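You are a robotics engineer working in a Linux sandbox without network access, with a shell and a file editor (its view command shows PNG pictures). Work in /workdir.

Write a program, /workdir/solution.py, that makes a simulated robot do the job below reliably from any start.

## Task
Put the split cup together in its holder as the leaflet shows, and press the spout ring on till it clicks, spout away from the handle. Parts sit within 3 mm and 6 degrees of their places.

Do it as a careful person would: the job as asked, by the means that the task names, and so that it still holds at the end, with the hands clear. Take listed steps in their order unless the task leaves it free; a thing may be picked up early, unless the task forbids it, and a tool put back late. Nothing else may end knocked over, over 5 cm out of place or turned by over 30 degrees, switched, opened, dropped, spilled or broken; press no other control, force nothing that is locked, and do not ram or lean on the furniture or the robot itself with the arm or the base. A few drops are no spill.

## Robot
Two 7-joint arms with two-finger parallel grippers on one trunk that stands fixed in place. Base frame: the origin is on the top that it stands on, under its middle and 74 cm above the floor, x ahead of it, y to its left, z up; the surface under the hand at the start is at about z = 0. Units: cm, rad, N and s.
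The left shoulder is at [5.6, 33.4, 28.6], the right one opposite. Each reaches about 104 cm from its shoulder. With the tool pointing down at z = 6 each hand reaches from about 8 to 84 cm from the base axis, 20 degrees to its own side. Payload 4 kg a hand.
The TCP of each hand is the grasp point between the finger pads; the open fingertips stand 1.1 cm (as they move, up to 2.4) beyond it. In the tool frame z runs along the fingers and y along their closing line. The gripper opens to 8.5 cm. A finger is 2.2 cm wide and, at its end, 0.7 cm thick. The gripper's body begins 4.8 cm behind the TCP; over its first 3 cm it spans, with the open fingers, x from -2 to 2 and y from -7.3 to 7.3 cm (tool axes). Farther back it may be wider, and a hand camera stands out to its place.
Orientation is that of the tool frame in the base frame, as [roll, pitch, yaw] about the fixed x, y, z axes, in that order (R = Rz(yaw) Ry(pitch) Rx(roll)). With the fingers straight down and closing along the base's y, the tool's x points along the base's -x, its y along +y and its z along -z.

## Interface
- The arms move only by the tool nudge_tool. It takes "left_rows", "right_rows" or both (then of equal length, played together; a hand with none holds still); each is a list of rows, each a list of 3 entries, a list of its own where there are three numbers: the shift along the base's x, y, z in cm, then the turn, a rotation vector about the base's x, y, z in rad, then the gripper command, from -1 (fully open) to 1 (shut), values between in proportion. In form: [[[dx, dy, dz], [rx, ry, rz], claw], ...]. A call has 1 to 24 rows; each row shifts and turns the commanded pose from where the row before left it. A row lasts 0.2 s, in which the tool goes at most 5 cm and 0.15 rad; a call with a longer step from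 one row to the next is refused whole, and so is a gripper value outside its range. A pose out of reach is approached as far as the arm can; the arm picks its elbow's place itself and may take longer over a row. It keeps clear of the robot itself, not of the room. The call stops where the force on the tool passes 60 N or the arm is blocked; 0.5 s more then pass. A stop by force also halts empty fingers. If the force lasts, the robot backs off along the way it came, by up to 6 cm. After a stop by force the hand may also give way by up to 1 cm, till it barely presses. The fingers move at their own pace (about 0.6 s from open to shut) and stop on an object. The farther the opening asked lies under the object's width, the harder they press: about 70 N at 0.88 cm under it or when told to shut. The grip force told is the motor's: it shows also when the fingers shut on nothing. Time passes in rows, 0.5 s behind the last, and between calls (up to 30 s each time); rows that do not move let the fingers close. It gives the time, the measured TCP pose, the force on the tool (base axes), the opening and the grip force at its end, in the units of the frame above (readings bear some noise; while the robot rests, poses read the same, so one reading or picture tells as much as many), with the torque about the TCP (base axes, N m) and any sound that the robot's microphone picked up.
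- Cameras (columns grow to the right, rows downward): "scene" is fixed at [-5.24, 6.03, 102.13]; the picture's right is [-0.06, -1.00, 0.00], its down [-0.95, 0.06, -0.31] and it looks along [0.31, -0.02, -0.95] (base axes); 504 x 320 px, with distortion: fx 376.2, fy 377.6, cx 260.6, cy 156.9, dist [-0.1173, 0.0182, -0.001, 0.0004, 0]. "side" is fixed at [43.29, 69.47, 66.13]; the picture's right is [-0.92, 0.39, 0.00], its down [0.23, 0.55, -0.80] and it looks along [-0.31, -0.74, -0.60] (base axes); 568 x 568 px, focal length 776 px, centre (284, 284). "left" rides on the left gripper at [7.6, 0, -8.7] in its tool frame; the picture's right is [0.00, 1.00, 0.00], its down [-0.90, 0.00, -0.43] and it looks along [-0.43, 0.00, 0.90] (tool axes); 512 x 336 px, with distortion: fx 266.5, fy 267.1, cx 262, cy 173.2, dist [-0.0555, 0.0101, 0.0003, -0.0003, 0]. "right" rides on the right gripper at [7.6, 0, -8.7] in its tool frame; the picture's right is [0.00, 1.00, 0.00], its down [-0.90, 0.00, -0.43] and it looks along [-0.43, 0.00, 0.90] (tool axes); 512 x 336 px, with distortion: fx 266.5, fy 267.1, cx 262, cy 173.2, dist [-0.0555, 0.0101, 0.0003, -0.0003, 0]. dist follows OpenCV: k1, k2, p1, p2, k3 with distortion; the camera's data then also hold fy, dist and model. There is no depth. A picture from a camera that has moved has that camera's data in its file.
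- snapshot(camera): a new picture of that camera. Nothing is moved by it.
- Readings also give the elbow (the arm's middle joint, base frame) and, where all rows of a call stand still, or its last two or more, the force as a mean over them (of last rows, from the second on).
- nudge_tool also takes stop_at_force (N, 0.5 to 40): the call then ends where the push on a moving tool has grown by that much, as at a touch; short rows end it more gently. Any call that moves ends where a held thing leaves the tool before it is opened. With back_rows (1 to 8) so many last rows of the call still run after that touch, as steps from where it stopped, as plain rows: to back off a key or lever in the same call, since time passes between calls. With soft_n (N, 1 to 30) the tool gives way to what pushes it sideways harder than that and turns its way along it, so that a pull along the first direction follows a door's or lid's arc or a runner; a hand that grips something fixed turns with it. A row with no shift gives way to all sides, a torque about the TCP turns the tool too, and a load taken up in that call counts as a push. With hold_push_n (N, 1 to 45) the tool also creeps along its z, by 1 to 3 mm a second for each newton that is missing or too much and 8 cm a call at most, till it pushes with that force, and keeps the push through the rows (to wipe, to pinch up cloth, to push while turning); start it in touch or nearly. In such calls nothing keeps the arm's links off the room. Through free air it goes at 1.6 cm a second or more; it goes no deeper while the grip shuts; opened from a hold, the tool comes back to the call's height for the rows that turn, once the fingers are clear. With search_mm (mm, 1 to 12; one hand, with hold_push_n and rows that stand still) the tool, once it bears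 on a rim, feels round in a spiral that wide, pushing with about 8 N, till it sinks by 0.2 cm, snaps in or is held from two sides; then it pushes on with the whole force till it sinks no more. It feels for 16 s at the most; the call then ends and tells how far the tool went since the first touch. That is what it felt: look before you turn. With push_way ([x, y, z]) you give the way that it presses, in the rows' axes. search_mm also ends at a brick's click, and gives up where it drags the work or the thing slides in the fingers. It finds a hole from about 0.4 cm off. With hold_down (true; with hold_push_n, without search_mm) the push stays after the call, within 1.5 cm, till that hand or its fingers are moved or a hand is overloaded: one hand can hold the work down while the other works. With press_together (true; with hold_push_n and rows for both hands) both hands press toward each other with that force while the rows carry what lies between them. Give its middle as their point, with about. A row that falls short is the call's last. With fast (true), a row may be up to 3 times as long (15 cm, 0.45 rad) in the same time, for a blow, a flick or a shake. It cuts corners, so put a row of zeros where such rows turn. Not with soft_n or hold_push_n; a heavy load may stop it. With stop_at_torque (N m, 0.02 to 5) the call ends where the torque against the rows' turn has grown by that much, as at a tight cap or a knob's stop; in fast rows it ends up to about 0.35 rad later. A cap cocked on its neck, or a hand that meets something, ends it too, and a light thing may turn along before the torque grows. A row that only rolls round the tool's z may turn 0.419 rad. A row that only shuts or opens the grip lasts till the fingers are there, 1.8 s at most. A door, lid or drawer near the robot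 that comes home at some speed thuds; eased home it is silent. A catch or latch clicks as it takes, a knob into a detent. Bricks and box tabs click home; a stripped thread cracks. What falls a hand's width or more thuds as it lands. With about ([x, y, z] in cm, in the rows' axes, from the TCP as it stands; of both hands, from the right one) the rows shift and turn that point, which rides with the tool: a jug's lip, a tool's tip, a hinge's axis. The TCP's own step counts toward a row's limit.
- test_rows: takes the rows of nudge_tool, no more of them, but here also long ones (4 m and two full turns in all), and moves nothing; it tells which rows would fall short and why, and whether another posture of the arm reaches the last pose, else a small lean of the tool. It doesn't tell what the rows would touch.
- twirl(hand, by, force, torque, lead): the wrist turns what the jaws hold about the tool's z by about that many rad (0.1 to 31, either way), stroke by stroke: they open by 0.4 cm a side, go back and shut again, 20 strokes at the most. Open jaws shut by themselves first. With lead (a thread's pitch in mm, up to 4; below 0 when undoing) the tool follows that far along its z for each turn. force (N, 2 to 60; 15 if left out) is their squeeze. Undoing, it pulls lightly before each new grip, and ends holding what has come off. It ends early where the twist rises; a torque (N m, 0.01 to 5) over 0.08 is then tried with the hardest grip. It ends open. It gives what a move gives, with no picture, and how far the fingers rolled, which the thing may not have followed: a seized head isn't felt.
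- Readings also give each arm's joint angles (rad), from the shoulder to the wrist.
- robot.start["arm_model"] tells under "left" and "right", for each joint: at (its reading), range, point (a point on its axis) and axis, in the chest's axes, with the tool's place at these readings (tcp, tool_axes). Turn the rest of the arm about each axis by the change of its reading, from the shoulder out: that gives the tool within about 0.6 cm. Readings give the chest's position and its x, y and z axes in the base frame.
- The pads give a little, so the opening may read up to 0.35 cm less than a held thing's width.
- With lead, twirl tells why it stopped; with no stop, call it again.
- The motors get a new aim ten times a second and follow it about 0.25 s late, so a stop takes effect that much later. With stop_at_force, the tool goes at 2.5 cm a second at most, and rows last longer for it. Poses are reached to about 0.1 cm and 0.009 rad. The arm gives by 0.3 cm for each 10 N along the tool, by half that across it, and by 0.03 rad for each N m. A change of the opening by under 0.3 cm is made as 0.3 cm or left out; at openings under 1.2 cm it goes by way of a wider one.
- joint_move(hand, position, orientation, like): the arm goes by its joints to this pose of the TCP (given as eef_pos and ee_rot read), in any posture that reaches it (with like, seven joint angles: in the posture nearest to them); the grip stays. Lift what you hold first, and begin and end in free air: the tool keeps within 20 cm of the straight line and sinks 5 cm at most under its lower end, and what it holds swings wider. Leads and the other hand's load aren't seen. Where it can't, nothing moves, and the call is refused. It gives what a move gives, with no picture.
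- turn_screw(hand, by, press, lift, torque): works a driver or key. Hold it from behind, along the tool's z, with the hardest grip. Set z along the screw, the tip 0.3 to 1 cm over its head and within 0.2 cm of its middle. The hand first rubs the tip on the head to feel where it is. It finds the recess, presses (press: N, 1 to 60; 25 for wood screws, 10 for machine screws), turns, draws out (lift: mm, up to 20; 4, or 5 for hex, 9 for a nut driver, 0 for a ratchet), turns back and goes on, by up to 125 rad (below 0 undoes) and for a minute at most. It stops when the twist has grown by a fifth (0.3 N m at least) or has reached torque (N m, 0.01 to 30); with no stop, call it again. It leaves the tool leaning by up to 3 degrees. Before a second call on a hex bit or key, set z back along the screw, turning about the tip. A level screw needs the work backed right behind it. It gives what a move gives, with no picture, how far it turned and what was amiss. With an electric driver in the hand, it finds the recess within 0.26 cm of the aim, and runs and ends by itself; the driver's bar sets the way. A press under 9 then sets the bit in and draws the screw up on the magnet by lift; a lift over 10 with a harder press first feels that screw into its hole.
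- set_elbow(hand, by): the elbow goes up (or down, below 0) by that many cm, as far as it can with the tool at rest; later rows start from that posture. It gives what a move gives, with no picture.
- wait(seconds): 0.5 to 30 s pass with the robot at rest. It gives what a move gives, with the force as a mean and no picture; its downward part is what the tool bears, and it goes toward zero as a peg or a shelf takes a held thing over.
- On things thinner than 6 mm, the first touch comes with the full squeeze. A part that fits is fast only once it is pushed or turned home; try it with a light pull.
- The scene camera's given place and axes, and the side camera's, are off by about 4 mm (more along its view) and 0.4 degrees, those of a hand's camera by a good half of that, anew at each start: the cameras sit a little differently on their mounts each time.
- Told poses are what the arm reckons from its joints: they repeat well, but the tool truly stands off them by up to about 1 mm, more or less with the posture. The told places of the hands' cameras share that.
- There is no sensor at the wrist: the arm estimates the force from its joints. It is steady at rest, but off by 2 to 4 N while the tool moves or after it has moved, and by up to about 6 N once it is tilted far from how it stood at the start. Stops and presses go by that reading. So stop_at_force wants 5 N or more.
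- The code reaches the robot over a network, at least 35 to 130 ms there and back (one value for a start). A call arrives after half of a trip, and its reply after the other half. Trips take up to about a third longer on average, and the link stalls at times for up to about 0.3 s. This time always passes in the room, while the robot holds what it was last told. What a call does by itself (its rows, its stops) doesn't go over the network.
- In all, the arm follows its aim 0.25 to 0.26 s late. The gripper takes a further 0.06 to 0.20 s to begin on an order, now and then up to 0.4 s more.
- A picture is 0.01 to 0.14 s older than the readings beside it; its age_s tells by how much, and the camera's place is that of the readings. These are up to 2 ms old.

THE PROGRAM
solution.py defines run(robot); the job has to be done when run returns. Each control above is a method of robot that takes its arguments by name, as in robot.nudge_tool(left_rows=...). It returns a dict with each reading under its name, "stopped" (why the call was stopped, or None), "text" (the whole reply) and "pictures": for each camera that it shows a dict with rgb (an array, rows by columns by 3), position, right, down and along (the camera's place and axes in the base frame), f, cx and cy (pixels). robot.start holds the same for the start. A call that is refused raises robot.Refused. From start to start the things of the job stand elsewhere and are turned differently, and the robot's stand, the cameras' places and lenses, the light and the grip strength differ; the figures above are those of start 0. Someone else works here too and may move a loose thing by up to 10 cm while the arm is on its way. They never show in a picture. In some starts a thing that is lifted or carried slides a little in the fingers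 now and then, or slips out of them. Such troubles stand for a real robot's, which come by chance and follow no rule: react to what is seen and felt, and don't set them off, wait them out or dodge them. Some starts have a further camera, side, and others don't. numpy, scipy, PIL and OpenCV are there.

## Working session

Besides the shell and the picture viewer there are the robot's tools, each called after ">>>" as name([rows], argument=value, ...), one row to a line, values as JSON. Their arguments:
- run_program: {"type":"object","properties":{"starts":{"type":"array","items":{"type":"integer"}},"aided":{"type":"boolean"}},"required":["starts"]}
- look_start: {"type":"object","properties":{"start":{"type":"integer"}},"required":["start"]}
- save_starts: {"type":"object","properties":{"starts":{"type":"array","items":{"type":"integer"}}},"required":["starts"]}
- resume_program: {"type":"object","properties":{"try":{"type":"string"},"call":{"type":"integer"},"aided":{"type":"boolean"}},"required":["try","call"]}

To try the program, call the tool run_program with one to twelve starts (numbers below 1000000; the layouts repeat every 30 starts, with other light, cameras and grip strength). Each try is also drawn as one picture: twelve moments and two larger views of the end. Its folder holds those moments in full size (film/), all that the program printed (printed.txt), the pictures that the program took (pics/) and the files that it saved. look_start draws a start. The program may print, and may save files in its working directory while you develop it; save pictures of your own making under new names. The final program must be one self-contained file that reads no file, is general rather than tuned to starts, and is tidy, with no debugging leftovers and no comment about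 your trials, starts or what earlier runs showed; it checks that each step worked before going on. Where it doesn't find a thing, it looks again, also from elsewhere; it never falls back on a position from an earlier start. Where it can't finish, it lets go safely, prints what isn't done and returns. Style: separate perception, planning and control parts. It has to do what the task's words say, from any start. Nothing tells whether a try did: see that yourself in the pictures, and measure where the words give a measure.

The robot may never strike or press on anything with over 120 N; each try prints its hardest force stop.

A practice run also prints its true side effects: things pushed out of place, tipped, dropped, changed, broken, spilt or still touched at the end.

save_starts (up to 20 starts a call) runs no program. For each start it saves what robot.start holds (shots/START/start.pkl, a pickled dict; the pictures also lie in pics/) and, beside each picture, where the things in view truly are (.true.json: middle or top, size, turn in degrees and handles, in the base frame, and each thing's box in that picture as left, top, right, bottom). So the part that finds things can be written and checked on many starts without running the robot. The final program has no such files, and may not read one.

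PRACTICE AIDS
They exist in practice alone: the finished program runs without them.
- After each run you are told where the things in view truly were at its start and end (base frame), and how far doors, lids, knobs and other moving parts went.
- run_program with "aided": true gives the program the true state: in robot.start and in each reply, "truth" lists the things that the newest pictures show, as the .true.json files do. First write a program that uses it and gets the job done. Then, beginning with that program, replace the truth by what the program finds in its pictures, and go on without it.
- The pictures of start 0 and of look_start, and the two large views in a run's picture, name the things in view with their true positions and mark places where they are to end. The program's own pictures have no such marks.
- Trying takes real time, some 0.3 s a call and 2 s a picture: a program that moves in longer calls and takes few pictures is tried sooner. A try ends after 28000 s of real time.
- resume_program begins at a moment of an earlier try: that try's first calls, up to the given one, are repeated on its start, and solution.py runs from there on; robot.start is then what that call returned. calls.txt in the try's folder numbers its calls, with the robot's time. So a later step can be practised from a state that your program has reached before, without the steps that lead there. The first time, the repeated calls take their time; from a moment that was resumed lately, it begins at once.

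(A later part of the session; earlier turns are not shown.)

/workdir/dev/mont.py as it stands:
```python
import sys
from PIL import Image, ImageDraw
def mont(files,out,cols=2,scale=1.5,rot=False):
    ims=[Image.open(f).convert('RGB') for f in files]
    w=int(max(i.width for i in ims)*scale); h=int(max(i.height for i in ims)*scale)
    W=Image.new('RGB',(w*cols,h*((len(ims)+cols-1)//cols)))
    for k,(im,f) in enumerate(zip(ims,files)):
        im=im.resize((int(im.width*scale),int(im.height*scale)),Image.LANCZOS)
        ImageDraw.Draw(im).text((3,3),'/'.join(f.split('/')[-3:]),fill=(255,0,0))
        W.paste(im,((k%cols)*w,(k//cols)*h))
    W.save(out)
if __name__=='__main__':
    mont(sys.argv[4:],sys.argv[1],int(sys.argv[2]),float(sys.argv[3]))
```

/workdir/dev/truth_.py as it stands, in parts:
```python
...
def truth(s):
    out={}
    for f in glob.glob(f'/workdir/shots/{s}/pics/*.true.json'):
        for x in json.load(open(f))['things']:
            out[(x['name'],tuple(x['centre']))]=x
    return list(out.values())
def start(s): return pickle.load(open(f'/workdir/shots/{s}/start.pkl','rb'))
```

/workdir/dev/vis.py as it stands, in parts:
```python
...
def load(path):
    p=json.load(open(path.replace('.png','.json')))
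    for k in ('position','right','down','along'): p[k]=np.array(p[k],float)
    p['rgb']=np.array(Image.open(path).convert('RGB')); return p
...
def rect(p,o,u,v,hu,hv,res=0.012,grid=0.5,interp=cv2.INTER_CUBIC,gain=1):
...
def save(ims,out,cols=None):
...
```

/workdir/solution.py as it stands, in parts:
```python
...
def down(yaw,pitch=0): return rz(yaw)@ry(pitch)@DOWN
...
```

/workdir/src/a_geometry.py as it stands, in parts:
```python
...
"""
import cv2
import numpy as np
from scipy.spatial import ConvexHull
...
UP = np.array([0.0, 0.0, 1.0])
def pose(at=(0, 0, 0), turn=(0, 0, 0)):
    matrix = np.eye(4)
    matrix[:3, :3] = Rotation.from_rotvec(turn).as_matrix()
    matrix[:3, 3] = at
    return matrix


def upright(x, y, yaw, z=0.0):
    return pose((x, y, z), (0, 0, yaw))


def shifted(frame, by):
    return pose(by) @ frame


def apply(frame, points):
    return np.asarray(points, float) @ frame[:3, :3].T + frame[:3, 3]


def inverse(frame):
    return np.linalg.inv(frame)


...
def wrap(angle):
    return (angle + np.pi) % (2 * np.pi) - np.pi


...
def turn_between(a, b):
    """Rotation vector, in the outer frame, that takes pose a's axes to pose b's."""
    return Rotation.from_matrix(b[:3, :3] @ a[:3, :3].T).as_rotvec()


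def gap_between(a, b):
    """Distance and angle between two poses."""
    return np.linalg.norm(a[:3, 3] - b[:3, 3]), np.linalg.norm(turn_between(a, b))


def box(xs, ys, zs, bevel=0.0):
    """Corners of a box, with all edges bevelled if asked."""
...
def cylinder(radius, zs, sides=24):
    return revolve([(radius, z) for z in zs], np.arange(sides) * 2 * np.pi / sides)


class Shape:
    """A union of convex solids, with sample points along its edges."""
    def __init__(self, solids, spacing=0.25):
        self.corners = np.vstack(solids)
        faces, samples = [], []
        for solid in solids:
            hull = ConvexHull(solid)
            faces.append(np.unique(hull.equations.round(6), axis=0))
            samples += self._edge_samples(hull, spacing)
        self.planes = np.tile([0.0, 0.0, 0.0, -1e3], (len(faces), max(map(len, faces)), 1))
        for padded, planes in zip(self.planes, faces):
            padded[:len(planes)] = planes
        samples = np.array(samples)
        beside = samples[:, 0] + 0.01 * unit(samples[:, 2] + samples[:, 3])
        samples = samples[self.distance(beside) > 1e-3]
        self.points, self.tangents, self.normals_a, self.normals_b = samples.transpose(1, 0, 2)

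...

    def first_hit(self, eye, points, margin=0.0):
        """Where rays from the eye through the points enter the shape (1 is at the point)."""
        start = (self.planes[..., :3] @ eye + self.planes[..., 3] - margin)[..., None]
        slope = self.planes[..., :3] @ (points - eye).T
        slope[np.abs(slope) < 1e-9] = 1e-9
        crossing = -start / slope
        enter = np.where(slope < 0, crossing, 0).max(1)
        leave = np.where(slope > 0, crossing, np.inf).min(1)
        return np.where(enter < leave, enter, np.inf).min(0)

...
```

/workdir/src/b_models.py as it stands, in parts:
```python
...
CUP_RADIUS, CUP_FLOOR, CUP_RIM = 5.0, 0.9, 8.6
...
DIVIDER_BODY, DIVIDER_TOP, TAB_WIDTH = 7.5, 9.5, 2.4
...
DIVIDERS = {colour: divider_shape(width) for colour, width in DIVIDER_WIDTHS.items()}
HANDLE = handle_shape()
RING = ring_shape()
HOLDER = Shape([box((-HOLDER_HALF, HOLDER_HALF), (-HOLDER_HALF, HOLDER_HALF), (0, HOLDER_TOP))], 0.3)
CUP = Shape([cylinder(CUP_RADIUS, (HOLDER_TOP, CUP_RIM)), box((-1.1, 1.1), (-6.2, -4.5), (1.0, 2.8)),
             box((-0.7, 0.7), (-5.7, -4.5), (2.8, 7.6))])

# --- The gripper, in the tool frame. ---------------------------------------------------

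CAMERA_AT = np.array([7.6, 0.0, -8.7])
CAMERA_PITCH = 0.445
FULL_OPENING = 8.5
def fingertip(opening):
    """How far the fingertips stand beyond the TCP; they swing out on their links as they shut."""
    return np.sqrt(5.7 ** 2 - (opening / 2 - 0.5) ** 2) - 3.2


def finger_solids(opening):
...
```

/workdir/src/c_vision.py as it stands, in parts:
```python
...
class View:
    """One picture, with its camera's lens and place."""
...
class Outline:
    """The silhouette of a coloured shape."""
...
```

View /workdir/v/b.png

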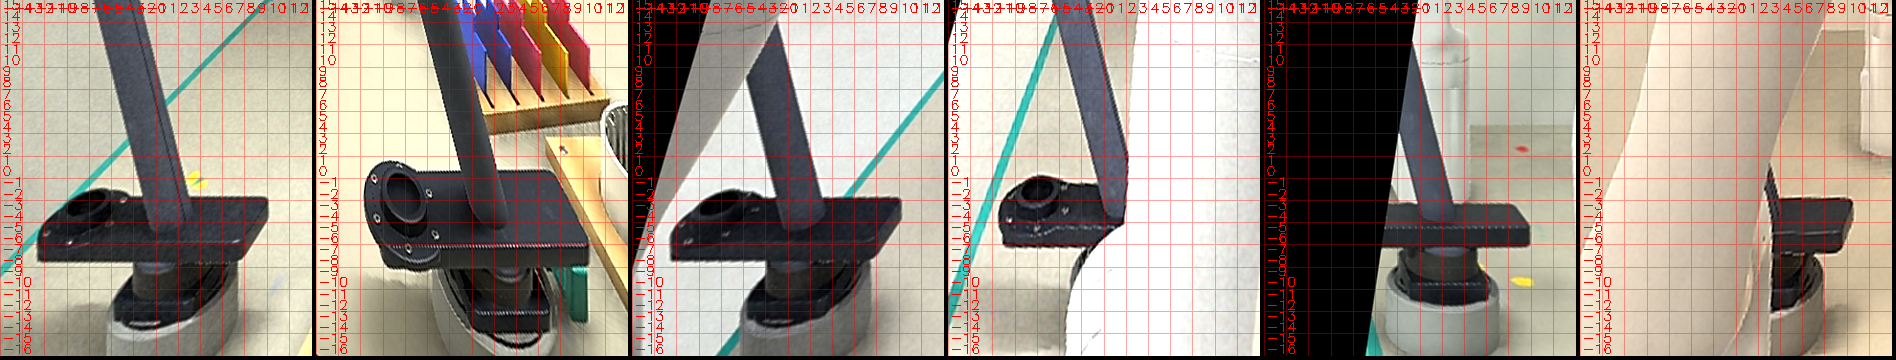

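```bash
cd /workdir; cat dev/t5.py; python3 dev/mont.py v/a.png 2 1.5 runs/005_start6/pics/097_right.png runs/005_start6/pics/100_left.png
```

```text
from p0 import *
# mast from side cameras, leaflet template from hand cameras
ims=[]
for s in (0,2,3,6,21,27):
    p=vis.load(f'../shots/{s}/pics/000_side.png'); ims.append(vis.rect(p,[-2,0,14],[1,0,0],[0,0,1],14,16,0.09,grid=2,gain=1.6)); print(p['position'])
vis.save(ims,'../v/b.png',6)
```

View /workdir/v/a.png

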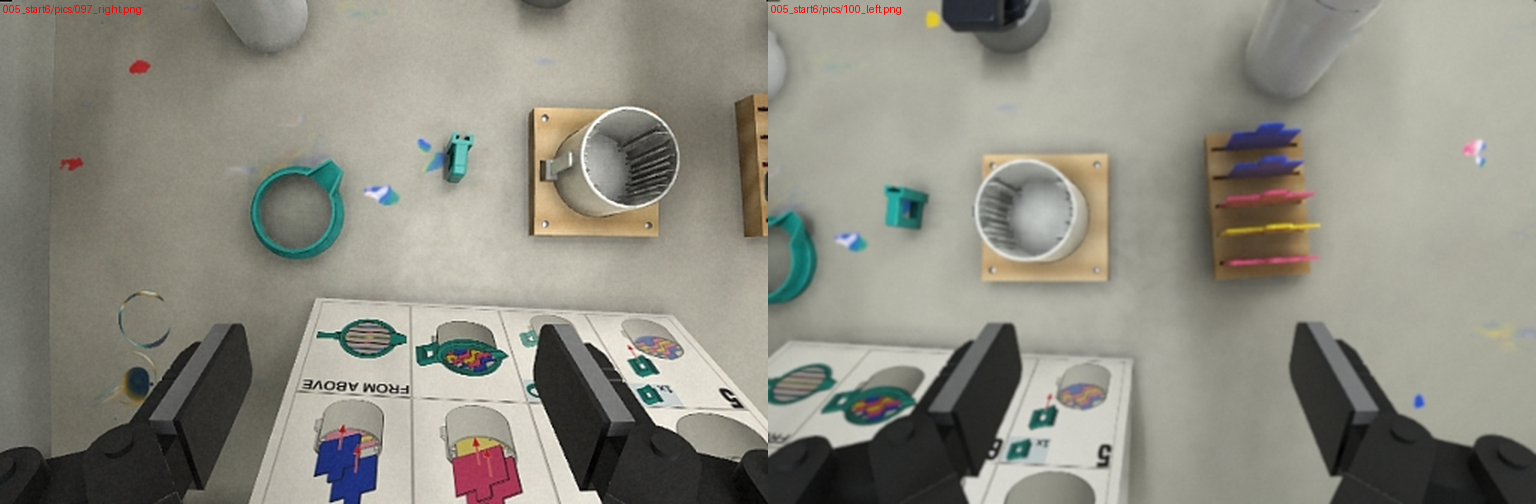

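```bash
cd /workdir; cat > dev/t6.py <<'E'
from p0 import *
# leaflet plane from hand cameras
ims=[]
def leaf(s):
    t=[x for x in TR.truth(s) if 'leaf' in x['name']][0]; return t
for s,f in ((6,'../runs/005_start6/pics/097_right.png'),(6,'../runs/005_start6/pics/100_left.png'),(6,'../shots/6/pics/000_scene.png'),(0,'../shots/0/pics/000_scene.png'),(14,'../shots/14/pics/000_scene.png'),(29,'../shots/29/pics/000_scene.png')):
    t=leaf(s); a=np.radians(t['yaw']+90); F=upright(*t['centre'][:2],a)
    lean=np.radians(63); v=F[:3,:3]@[np.cos(lean),0,np.sin(lean)]; u=F[:3,:3]@[0,-1,0]
    o=apply(F,[-9.65,0,0.1])+v*15
    ims.append(vis.rect(vis.load(f),o,u,v,23,17,0.07,grid=2))
vis.save(ims,'../v/b.png',3)
E
cd dev; python3 t6.py; ls ../runs/00*/pics | head -150 | tr '\n' ' '
```

```text
../runs/003_start2/pics: 000_left.json 000_left.png 000_right.json 000_right.png 000_scene.json 000_scene.png 000_side.json 000_side.png  ../runs/004_start0/pics: 000_left.json 000_left.png 000_right.json 000_right.png 000_scene.json 000_scene.png 000_side.json 000_side.png 003_right.json 003_right.png 005_right.json 005_right.png 008_right.json 008_right.png 010_right.json 010_right.png 014_right.json 014_right.png 017_right.json 017_right.png 020_right.json 020_right.png 025_left.json 025_left.png 027_left.json 027_left.png 030_left.json 030_left.png 032_left.json 032_left.png 034_left.json 034_left.png 035_side.json 035_side.png  ../runs/005_start6/pics: 000_left.json 000_left.png 000_right.json 000_right.png 000_scene.json 000_scene.png 000_side.json 000_side.png 005_right.json 005_right.png 008_right.json 008_right.png 010_right.json 010_right.png 012_right.json 012_right.png 015_right.json 015_right.png 017_right.json 017_right.png 021_right.json 021_right.png 023_right.json 023_right.png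 025_right.json 025_right.png 028_right.json 028_right.png 030_right.json 030_right.png 032_right.json 032_right.png 035_right.json 035_right.png 038_right.json 038_right.png 040_right.json 040_right.png 043_right.json 043_right.png 045_right.json 045_right.png 047_right.json 047_right.png 050_right.json 050_right.png 053_right.json 053_right.png 056_right.json 056_right.png 058_right.json 058_right.png 063_left.json 063_left.png 066_left.json 066_left.png 068_left.json 068_left.png 071_left.json 071_left.png 073_left.json 073_left.png 075_left.json 075_left.png 080_right.json 080_right.png 082_right.json 082_right.png 085_right.json 085_right.png 087_right.json 087_right.png 089_right.json 089_right.png 092_right.json 092_right.png 097_right.json 097_right.png 100_left.json 100_left.png 101_scene.json 101_scene.png  ../runs/006_start6/pics: 000_left.json 000_left.png 000_right.json 000_right.png 000_scene.json 000_scene.png 000_side.json 000_side.png 009_right.json 009_right.png 011_right.json 011_right.png 013_right.json 013_right.png 015_right.json 015_right.png 030_right.json 030_right.png 034_left.json 
```

View /workdir/v/b.png

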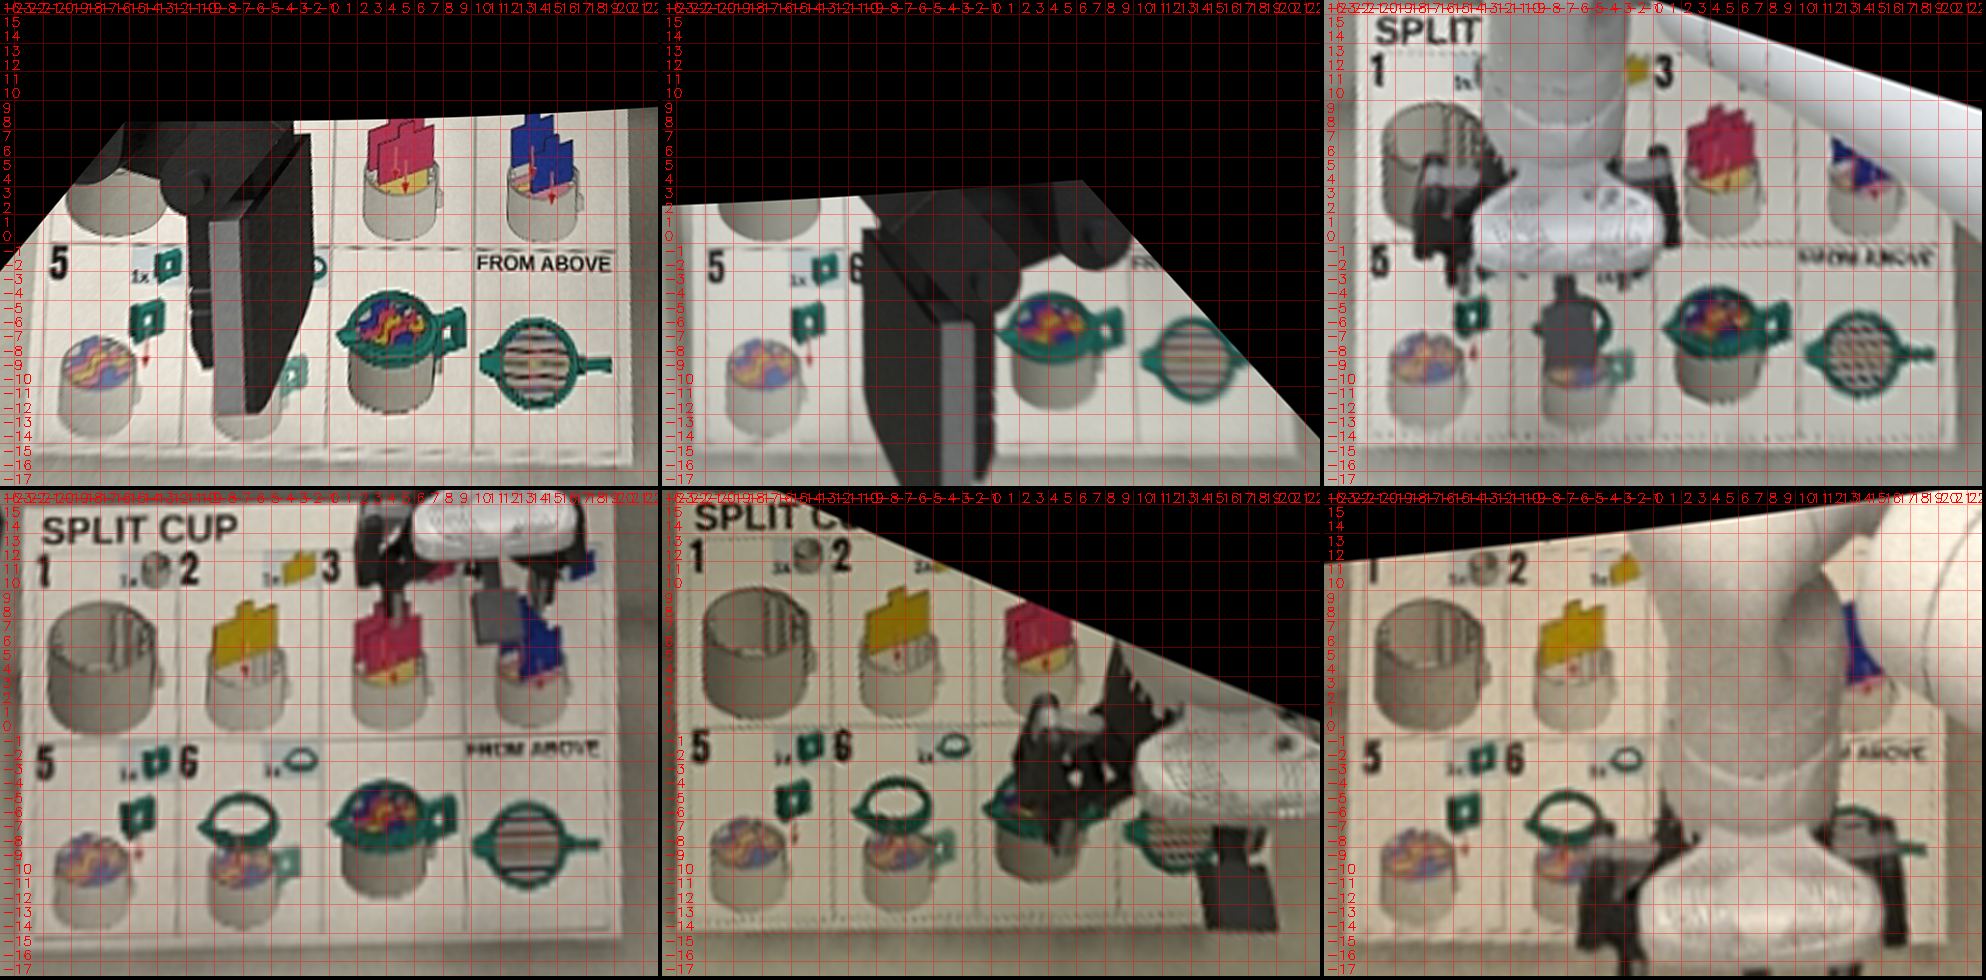

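```bash
cd /workdir; python3 - <<'E'
import re
p='src/b_models.py'; s=open(p).read()
s=s.replace('''

# --- The gripper, in the tool frame.''','''RACK_HALF, RACK_TOP, RACK_FLOOR = (8.2, 5.4), 2.6, 0.6
RACK = Shape([box((-RACK_HALF[0], RACK_HALF[0]), (-RACK_HALF[1], RACK_HALF[1]), (0, RACK_TOP))], 0.3)
RACK_SLOTS = 3.2 * np.arange(-2, 3)

# The leaflet's origin is the middle of its foot; the sheet leans back toward +x.
LEAFLET_SLOPE = np.array([np.cos(1.1), 0, np.sin(1.1)])
LEAFLET = Shape([np.array([(x, y, z) for y in (-21, 21)
                           for x, z in ((0, 0), (13.6, 26.7), (19.5, 0))], float)], 1.0)
MAST = Shape([cylinder(4.8, (0, 8), 12), box((-12, 7.7), (-2.9, 2.9), (7.5, 11.5)),
              np.vstack([box((-3, 1), (-2, 2), (11,)), box((-16, -12), (-2, 2), (60,))])], 1.0)


# --- The gripper, in the tool frame.''')
s+='''

@lru_cache(maxsize=None)
def _gripper(opening):
    return Shape(finger_solids(opening) + [
        box((-2, 2), (-4.3, 4.3), (-10, -4.8)), cylinder(4.0, (-32, -9.5), 8),
        box((3, 10), (-1.8, 1.8), (-12.5, -7.8)), box((3, 8.3), (-4.5, 4.5), (-18.5, -12.5)),
        box((-5.4, -3), (-1.8, 1.8), (-12.5, -8.2))], 0.6)


def gripper(opening):
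    """The whole hand with its cameras and wrist."""
    return _gripper(round(float(np.clip(opening, 0, FULL_OPENING)), 1))
'''
open(p,'w').write(s)
p='src/a_geometry.py'; s=open(p).read()
s=s.replace('import cv2\n','from functools import lru_cache\n\nimport cv2\n')
s=s.replace('''        self.corners = np.vstack(solids)
''','''        self.solids, self.corners = solids, np.vstack(solids)
        self.low, self.high = self.corners.min(0), self.corners.max(0)
''')
s=s.replace('''    def first_hit(''','''    def nearest(self, points, limit):
        """The least distance of the points from the shape, up to the limit."""
        near = points[np.all((points > self.low - limit) & (points < self.high + limit), 1)]
        return min(limit, self.distance(near).min()) if len(near) else limit

    def first_hit(''')
open(p,'w').write(s)
E
cat > src/f_planning.py <<'E'


# =====================================================================================
# Planning
# =====================================================================================

DOWN = np.diag([-1.0, 1.0, -1.0, 1.0])
ARM_BASES = {"left": np.array([6.0, 33.0]), "right": np.array([6.0, -33.0])}
TWIST_LIMIT = 2.75
CLEAR = 3.0


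def tool_pose(at, yaw, lean=0.0):
    """Fingers down. At yaw 0 the camera is on the -x side; a lean tips the wrist away from it."""
    return pose(at, (0, 0, yaw)) @ pose(turn=(0, lean, 0)) @ DOWN


def heading_and_tilt(tool):
    """A tool's orientation as a turn about the vertical after a tilt about a level axis."""
    turn = Rotation.from_matrix((tool @ DOWN)[:3, :3])
    yaw = wrap(2 * np.arctan2(*turn.as_quat()[2:]))
    return yaw, (Rotation.from_rotvec(-yaw * UP) * turn).as_rotvec()


def bearing(side, tool):
    """Direction of the wrist from its arm's base."""
    x, y = apply(tool, (0, 0, -30))[:2] - ARM_BASES[side]
    return np.arctan2(y, x)


def twist_of(side, tool):
    """About how far the last joint stands from the middle of its range."""
    return wrap(heading_and_tilt(tool)[0] - bearing(side, tool) + np.pi)


def between(start, goal, turn=None, step=4.0, swing=0.13):
    """Poses along a straight move, without the first; turn is the change of heading."""
    (yaw, tilt), (last_yaw, last_tilt) = heading_and_tilt(start), heading_and_tilt(goal)
    turn = wrap(last_yaw - yaw) if turn is None else turn
    shift = goal[:3, 3] - start[:3, 3]
    angle = np.hypot(turn, np.linalg.norm(last_tilt - tilt) * 1.2)
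    count = max(1, int(np.ceil(max(np.linalg.norm(shift) / step, angle / swing))))
    return [pose(start[:3, 3] + share * shift, (yaw + share * turn) * UP)
            @ pose(turn=tilt + share * (last_tilt - tilt)) @ DOWN
            for share in np.arange(1, count + 1) / count]


def gap(shape, frame, other, other_frame):
    """Room between two placed shapes, up to CLEAR."""
    relative = inverse(other_frame) @ frame
    return min(other.nearest(apply(relative, shape.points), CLEAR),
               shape.nearest(apply(inverse(relative), other.points), CLEAR))


def room_for(load, tool, obstacles):
    """Least room between obstacles or the table and the (shape, pose in the tool) pairs of load."""
    room = CLEAR
    for shape, held in load:
        frame = tool @ held
        corners = apply(frame, shape.corners)
        low, high = corners.min(0) - CLEAR, corners.max(0) + CLEAR
        room = min(room, corners[:, 2].min())
        for other, other_frame in obstacles:
            theirs = apply(other_frame, other.corners)
            if np.all(theirs.min(0) < high) and np.all(theirs.max(0) > low):
                room = min(room, gap(shape, frame, other, other_frame))
    return room


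def routes(side, start, twist, goal, load, obstacles, step):
    """Ways from start to goal that keep clear of the obstacles, lowest first."""
    turn = twist_of(side, goal) - twist + wrap(bearing(side, goal) - bearing(side, start))
    ends = min(room_for(load, start, obstacles), room_for(load, goal, obstacles))
    level = max(start[2, 3], goal[2, 3])
    for height in [None] + [level + rise for rise in (0, 4, 8, 13, 19, 26, 34) if level + rise < 50]:
        first, last = (end if height is None else shifted(end, UP * (height - end[2, 3]))
                       for end in (start, goal))
        across = between(first, last, turn, step)
        if any(room_for(load, tool, obstacles) < 1.5 for tool in [first] + across):
            continue
        rise, fall = (between(a, b, 0, step) if abs(a[2, 3] - b[2, 3]) > 0.01 else []
                      for a, b in ((start, first), (last, goal)))
        if all(room_for(load, tool, obstacles) >= min(ends, 1.0) - 0.3 for tool in rise + fall):
            yield rise + across + fall
E
cat > src/g_control.py <<'E'


# =====================================================================================
# Control
# =====================================================================================


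class Trouble(Exception):
    """A step did not go as planned; the job looks again and tries anew."""


class Link:
    """The robot and its latest readings."""

    def __init__(self, robot):
        self.robot, self.readings = robot, dict(robot.start)

    def call(self, name, **arguments):
        try:
            reply = getattr(self.robot, name)(**arguments)
        except self.robot.Refused as refusal:
            raise Trouble(f"{name} was refused: {refusal}")
        self.readings.update(reply)
        return reply


class Hand:
    """One arm with its gripper and camera."""

    def __init__(self, link, side):
        self.link, self.side = link, side
        self.claw = 1 - 2 * min(self.opening / FULL_OPENING, 1.0)
        self.mount = np.eye(4)
        self.part = self.held = None

    def _read(self, name):
        return np.array(self.link.readings[f"{self.side}_{name}"], float)

    @property
    def tool(self):
        return pose(self._read("eef_pos"), Rotation.from_euler("xyz", self._read("ee_rot")).as_rotvec())

    @property
    def opening(self):
        return float(self._read("width"))

    @property
    def force(self):
        return self._read("force")

    @property
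    def twist(self):
        joint = self._read("joint angles")[6] * (1 if self.side == "right" else -1)
        return joint + wrap(twist_of(self.side, self.tool) - joint)

    def load(self, opening=None):
        """The shapes that move with the tool."""
        carried = [] if self.part is None else [(self.part.shape, self.held)]
        return [(gripper(self.opening if opening is None else opening), np.eye(4))] + carried

    def _rows(self, path):
        return [[(b[:3, 3] - a[:3, 3]).tolist(), turn_between(a, b).tolist(), self.claw]
                for a, b in zip([self.tool] + path, path)]

    def can_follow(self, path):
        stride = -(-len(path) // 22)
        rows = self._rows(path[::-1][::stride][::-1])
        return "fall short" not in self.link.call("test_rows", **{self.side + "_rows": rows})["text"]

    def follow(self, path, **options):
        """Go through the poses; gives the reason if the arm stopped early."""
        for first in range(0, len(path), 24):
            rows = self._rows(path[first:first + 24])
            self.reply = self.link.call("nudge_tool", **{self.side + "_rows": rows}, **options)
            if self.reply["stopped"]:
                return self.reply["stopped"]
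        return None

    def move(self, goal, step=3.0, **options):
        return self.follow(between(self.tool, goal, step=step), **options)

    def settle(self, goal, within=0.04, tries=4):
        """Small corrections until the readings are close to the goal."""
        for _ in range(tries):
            distance, angle = gap_between(self.tool, goal)
            if distance < within and angle < 0.006:
                break
            self.move(goal, step=1.0)

    def route_to(self, goal, obstacles):
        step = 4.0 if self.part is None else 3.0
        for path in routes(self.side, self.tool, self.twist, goal, self.load(), obstacles, step):
            if self.can_follow(path):
                return path
        return None

    def travel(self, goal, obstacles):
        path = self.route_to(goal, obstacles)
        if path is None:
            raise Trouble(f"the {self.side} hand has no way to {goal[:3, 3].round(1)}")
        stopped = self.follow(path)
        distance, angle = gap_between(self.tool, goal)
        if stopped or distance > 1.0 or angle > 0.05:
            raise Trouble(f"the {self.side} hand did not arrive: {stopped}")

    def set_opening(self, width):
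        self.claw = float(np.clip(1 - 2 * width / FULL_OPENING, -1, 1))
        self.follow([self.tool])

    def look(self):
        picture = self.link.call("snapshot", camera=self.side)["pictures"][self.side]
        return View(picture, self.tool, self.opening, self.mount)
E
cat > dev/hooks.py <<'E'


# ---- development hooks ----
import pickle as _pk, time as _tm
np.set_printoptions(precision=3, suppress=True, linewidth=200)
_call = Link.call
_N = [0]
def _logged(self, name, **kw):
    r = _call(self, name, **kw)
    _N[0] += 1
    if name == "nudge_tool":
        side = "left" if "left_rows" in kw else "right"
        rows = kw[side + "_rows"]
        opts = {k: v for k, v in kw.items() if not k.endswith("_rows")}
        extra = [l for l in r["text"].splitlines() if not l.startswith(("left_", "right_", "chest", "time_s", "truth"))]
        print(f"   #{_N[0]} t{r['time_s']} {side} n{len(rows)} d{np.sum([x[0] for x in rows],0).round(2)} g{rows[-1][2]:.2f} {opts or ''} -> {r[side+'_eef_pos']} {r[side+'_ee_rot']} F{r[side+'_force']} T{r[side+'_torque']} w{r[side+'_width']} j7 {r[side+'_joint angles'][6]}", extra or "")
    elif name == "test_rows":
        if "fall short" in r["text"]: print(f"   #{_N[0]} test", r["text"][:200])
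    else:
        print(f"   #{_N[0]} {name} {kw}")
    return r
Link.call = _logged
def vec(T): return np.concatenate([T[:3, 3], np.degrees(Rotation.from_matrix(T[:3, :3]).as_rotvec())]).round(2)
E
cat > dev/e4.py <<'E'

class Part:
    def __init__(s,shape,colour,where): s.shape,s.colour,s.where=shape,colour,where
def from_truth(truth):
    out={'parts':[]}
    for t in truth:
        c=t['centre']; a=np.radians(t['yaw']); n=t['name']
        if 'leaflet' in n: out['leaflet']=upright(c[0],c[1],a+np.pi/2)@pose((-9.65,0,0))
        elif 'split' in n: out['cup']=upright(c[0],c[1]+0.6,0)
        elif 'rack' in n: out['rack']=upright(c[0],c[1],a+np.pi/2)
        elif 'handle' in n: out['handle']=Part(HANDLE,'teal',upright(c[0],c[1],a))
        elif 'ring' in n: out['ring']=Part(RING,'teal',upright(c[0],c[1],a)@pose((0,0.8,0)))
        else:
            col={'wide':'yellow','medium':'pink','narrow':'blue'}[n.split()[0]]
            out['parts'].append(Part(DIVIDERS[col],col,upright(c[0],c[1],wrap(2*a)/2,0.6)))
    return out
def run(robot):
    link=Link(robot); L=Hand(link,'left'); R=Hand(link,'right')
    W=from_truth(robot.start['truth']); 
    def obstacles(skip=()):
        o=[(LEAFLET,W['leaflet']),(MAST,np.eye(4)),(HOLDER,W['cup']),(CUP,W['cup']),(RACK,W['rack'])]
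        return o+[(p.shape,p.where) for p in W['parts']+[W['handle'],W['ring']] if p not in skip and p.where is not None]
    for h in (L,R): h.move(shifted(h.tool,UP*max(0,38-h.tool[2,3])))
    L.travel(tool_pose((31,22,38),0,0.35),obstacles()) if 0 else None
    L.travel(tool_pose((24,24,38),np.pi,0.2),obstacles()); L.look()
    R.travel(tool_pose((24,-24,38),np.pi,0.2),obstacles()); R.look()
    R.travel(tool_pose((28,-42,32),np.pi),obstacles())
    def calibrate(h):
        views=[]
        mid=-np.pi/2 if h.side=='right' else np.pi/2
        for yaw in (mid-1.3,mid,mid+1.3) if h.side=='right' else (0.3,mid+0.3,np.pi):
            t=W['cup']@tool_pose((0,0,20),yaw)
            h.travel(t,obstacles()); views.append(h.look())
        cup=W['cup']
        items=[(m,v) for v in views for m in (Outline(HOLDER,'wood',obstacles()[3:]),Rim())]
        def place(x):
            c=cup@upright(*x[:3]); M=pose(x[3:6],x[6:9])
            return [(c,v.told@M) for v in views for _ in (0,1)]
        f=Fit(items,place,[1,1,.1,.25,.25,.35,.005,.005,.005],reaches=(12,8,5,3,2,2))
        h.mount=pose(f.x[3:6],f.x[6:9]); h.cup=f.places[0][0]
        print('CAL',h.side,vec(h.cup),vec(h.mount),f.support.round(2))
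    def refit(h,p,spread):
        v=h.look(); w=p.where
        f=Fit([(Outline(p.shape,p.colour,obstacles([p])[2:]),v)],lambda x:[(w@pose(x[:3],x[3:]),v.camera)],spread)
        p.where=f.places[0][0]; print('REFIT',p.colour,vec(p.where),f.x,f.support,f.count,f.doubt)
    def pick(h,p,G,opening,spread):
        h.set_opening(opening)
        h.travel(shifted(p.where@G,UP*10),obstacles()); refit(h,p,spread)
        h.move(shifted(p.where@G,UP*3.5)); refit(h,p,spread)
        h.move(shifted(p.where@G,UP*0.3),1.0,stop_at_force=10); h.settle(p.where@G,0.08,2)
        h.set_opening(0); h.part=p; h.held=inverse(h.tool)@p.where; p.where=None
    def aim(h,spread):
        v=h.look(); H=h.held; cup=h.cup; p=h.part
        pivot=pose((0,0,fingertip(h.opening)-0.6))
        others=obstacles()[3:]+[(p.shape,h.tool@H)]
        def place(x):
            c=cup@pose(x[:3],x[3:6]); return [(c,v.camera),(c,v.camera),(v.tool@pivot@pose(x[6:9],x[9:])@inverse(pivot)@H,v.camera)]
        f=Fit([(Outline(HOLDER,'wood',others),v),(Rim(others[1:]),v),(Outline(p.shape,p.colour),v)],place,[.08,.08,.08,.002,.002,.004]+spread)
        h.held=inverse(v.tool)@f.places[2][0]
        print('AIM',vec(inverse(f.places[0][0])@f.places[2][0]),'x',f.x,f.support.round(2),f.count,f.doubt)
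        return f.places[0][0]
    def insert(h,goal,entry,spread):
        def tool(cup,z): return cup@shifted(goal,UP*(z-goal[2,3]))@inverse(h.held)
        h.travel(tool(h.cup,12.5),obstacles()); cup=aim(h,spread)
        h.move(tool(cup,entry+1.2),1.5); cup=aim(h,spread)
        for dx,dy in ((0,0),(0,0),(0,0.07),(0,-0.07)):
            h.move(tool(cup,entry+0.35),1.0); h.settle(tool(cup,entry+0.35),0.05,2); cup=aim(h,spread)
            cup=cup@pose((dx,dy,0))
            h.settle(tool(cup,entry+0.25),0.04,3)
            print('OFF',vec(inverse(cup)@h.tool@h.held))
            st=h.move(tool(cup,entry-0.9),0.15,stop_at_force=6)
            print('ENTRY',st,vec(inverse(cup)@h.tool@h.held))
            if not st: break
            h.look()
        st=h.move(tool(cup,goal[2,3]+0.5),0.5,stop_at_force=12)
        st=h.move(tool(cup,goal[2,3]-0.5),0.1,stop_at_force=6)
        print('DOWN',st,vec(inverse(cup)@h.tool@h.held))
        h.part.where=h.tool@h.held; h.part=None
    calibrate(L)
    G=tool_pose((0,0,DIVIDER_BODY+0.45+fingertip(2.4)),np.pi)
    for col,x in (('yellow',0),('pink',1.5),('pink',-1.5),('blue',3),('blue',-3)):
        p=min([p for p in W['parts'] if p.colour==col and not hasattr(p,'done')],key=lambda p:p.where[0,3])
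        pick(L,p,G,4.2,[.3,.3,.05,.003,.02,.05]); p.done=1
        L.move(shifted(L.tool,UP*3),1.0); 
        insert(L,pose((x,0,CUP_FLOOR)),CUP_RIM,[.2,.08,.3,.015,.06,.06])
        L.set_opening(3.8); L.move(shifted(L.tool,UP*8)); L.look()
    L.travel(tool_pose((28,42,32),np.pi),obstacles())
    calibrate(R)
    p=W['handle']; G=tool_pose((0,0.7,2.6+fingertip(1.4)),np.pi/2)
    if abs(twist_of('right',p.where@G))>TWIST_LIMIT: print('flip'); G=G@pose(turn=(0,0,np.pi))
    pick(R,p,G,4.0,[.3,.3,.05,.003,.003,.1])
    insert(R,upright(0,-7.3,np.pi,2.8),7.6,[.2,.08,.3,.015,.06,.015])
    R.set_opening(3.8); R.move(shifted(R.tool,UP*10)); R.look()
    p=W['ring']; G=min((tool_pose((0,4.48,1.4+fingertip(0.4)),a) for a in (0,np.pi)),key=lambda G:abs(twist_of('right',p.where@G)))
    pick(R,p,G,2.2,[.3,.3,.05,.003,.003,.1])
    insert(R,upright(0,0,np.pi,8.4),CUP_RIM,[.2,.1,.3,.04,.06,.04])
    R.set_opening(2.0); R.move(shifted(R.tool,UP*8)); R.look()
    R.set_opening(8.5)
    t=R.cup@tool_pose((0,0,11.6+fingertip(8.5)),-np.pi/2)
    R.travel(shifted(t,UP*5),obstacles()); R.look(); R.move(t); R.settle(t,0.08)
    R.move(shifted(t,-UP*1.6),0.1,stop_at_force=6)
    for k in range(8):
        R.move(shifted(R.tool,-UP*0.3*(k+1)),0.15)
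        if R.force[2]>45 or 'click' in R.reply['text']: break
    R.move(shifted(t,UP*6)); R.look()
    R.travel(tool_pose((28,-42,32),np.pi),obstacles())
E
cat src/[a-g]_*.py dev/hooks.py dev/e4.py > solution.py; python3 -c "
import solution as s, numpy as np, time
t=time.time(); g=s.gripper(4); print(len(g.points), time.time()-t)
"
```

```text
903 0.06512069702148438
```

>>> run_program(starts=[6], aided=true)

```text
start 6: the program ran to its end; ended at 312 s after 271 calls; force stops 2, the hardest at 64 N; side effects: none; picture: runs/007_start6/film.png
truly, at the start (base frame, cm): medium divider middle [23.6, 29.3, 5.4], turned -176.0 degrees; narrow divider middle [17.2, 28.9, 5.4], turned -176.0 degrees; wide divider middle [26.8, 29.5, 5.4], turned -176.0 degrees; medium divider middle [30.0, 29.7, 5.4], turned -176.0 degrees; narrow divider middle [20.4, 29.1, 5.4], turned -176.0 degrees; cup handle middle [24.0, -11.0, 2.4], turned -96.0 degrees; spout ring middle [29.2, -28.6, 1.2], turned -133.0 degrees; cup leaflet middle [50.1, -6.4, 13.3], turned -92.0 degrees; split cup middle [25.0, 4.4, 4.6], turned -180.0 degrees; divider rack middle [23.6, 29.3, 1.3], turned -86.0 degrees
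truly, at the end (base frame, cm): medium divider middle [23.6, 29.3, 5.4], turned -176.0 degrees; narrow divider middle [17.2, 28.9, 5.4], turned -176.0 degrees; wide divider middle [25.1, 5.0, 5.8], turned 179.0 degrees; medium divider middle [23.5, 5.0, 5.8], turned 179.0 degrees; narrow divider middle [20.4, 29.1, 5.4], turned -176.0 degrees; cup handle middle [25.0, -2.3, 5.2], turned 180.0 degrees; spout ring middle [25.1, 5.8, 9.0], turned 180.0 degrees; divider rack middle [23.6, 29.3, 1.3], turned -86.0 degrees
-0.05, 0.17, 0.21] w8.57 j7 0.133 ["right joints allow a turn about the tool's z of: [4.363, -3.665]"]
   #262 t293.9 right n4 d[ 0.   0.  -0.6] g-1.00  -> [25.07, 4.93, 11.25] [-3.141, 0.002, 1.572] F[-1.0, -5.3, 22.8] T[-0.11, 0.24, 0.22] w8.57 j7 0.133 ["right joints allow a turn about the tool's z of: [4.363, -3.665]"]
   #263 t295.9 right n7 d[ 0.   0.  -0.9] g-1.00  -> [25.06, 4.94, 11.13] [-3.14, 0.0, 1.572] F[-2.2, -10.2, 40.3] T[-0.04, 0.43, 0.25] w8.57 j7 0.134 ["right joints allow a turn about the tool's z of: [4.363, -3.665]", 'heard: snap']
   #264 t298.0 right n8 d[ 0.   0.  -1.2] g-1.00  -> [25.07, 5.01, 11.2] [-3.138, -0.002, 1.574] F[0.4, -1.8, 3.5] T[0.21, 0.11, 0.05] w8.57 j7 0.136 ["right joints allow a turn about the tool's z of: [4.363, -3.665]", 'stops so far: 1, the hardest at 63 N', 'stopped in row 8 (right hand): the force on the tool passed its limit at 63 N (the readings are from after the stop); the commanded pose is now the measured one']
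   #265 t300.6 right n10 d[ 0.   0.  -1.5] g-1.00  -> [25.1, 5.07, 11.15] [-3.138, -0.007, 1.574] F[-1.9, -9.0, 33.4] T[0.05, 0.34, 0.05] w8.57 j7 0.138 ["right joints allow a turn about the tool's z of: [4.363, -3.665]", 'stops so far: 1, the hardest at 63 N']
   #266 t303.0 right n12 d[ 0.   0.  -1.8] g-1.00  -> [25.11, 5.1, 11.2] [-3.138, -0.005, 1.574] F[0.4, -2.5, 6.0] T[0.22, 0.04, 0.25] w8.57 j7 0.138 ["right joints allow a turn about the tool's z of: [4.363, -3.665]", 'stops so far: 2, the hardest at 64 N', 'stopped in row 10 (right hand): the force on the tool passed its limit at 64 N (the readings are from after the stop); the commanded pose is now the measured one']
   #267 t306.3 right n14 d[ 0.   0.  -2.1] g-1.00  -> [25.14, 5.12, 11.12] [-3.138, -0.009, 1.574] F[-3.0, -12.8, 48.8] T[-0.08, 0.43, 0.28] w8.6 j7 0.14 ["right joints allow a turn about the tool's z of: [4.363, -3.665]", 'stops so far: 2, the hardest at 64 N']
   #268 t307.5 right n3 d[-0.15 -0.26  7.57] g-1.00  -> [24.93, 4.83, 16.56] [3.14, 0.002, 1.574] F[2.0, 0.2, 1.0] T[-0.15, 0.37, -0.05] w8.51 j7 0.183 ["right joints allow a turn about the tool's z of: [4.189, -3.665]", 'stops so far: 2, the hardest at 64 N']
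   #269 snapshot {'camera': 'right'}
   #271 t311.6 right n13 d[  3.07 -46.83  15.44] g-1.00  -> [28.15, -41.87, 32.01] [-3.142, 0.005, -0.004] F[0.8, 1.2, 1.1] T[-0.14, 0.05, -0.01] w8.51 j7 0.325 ["right joints allow a turn about the tool's z of: [3.491, -4.189]", 'stops so far: 2, the hardest at 64 N']
```

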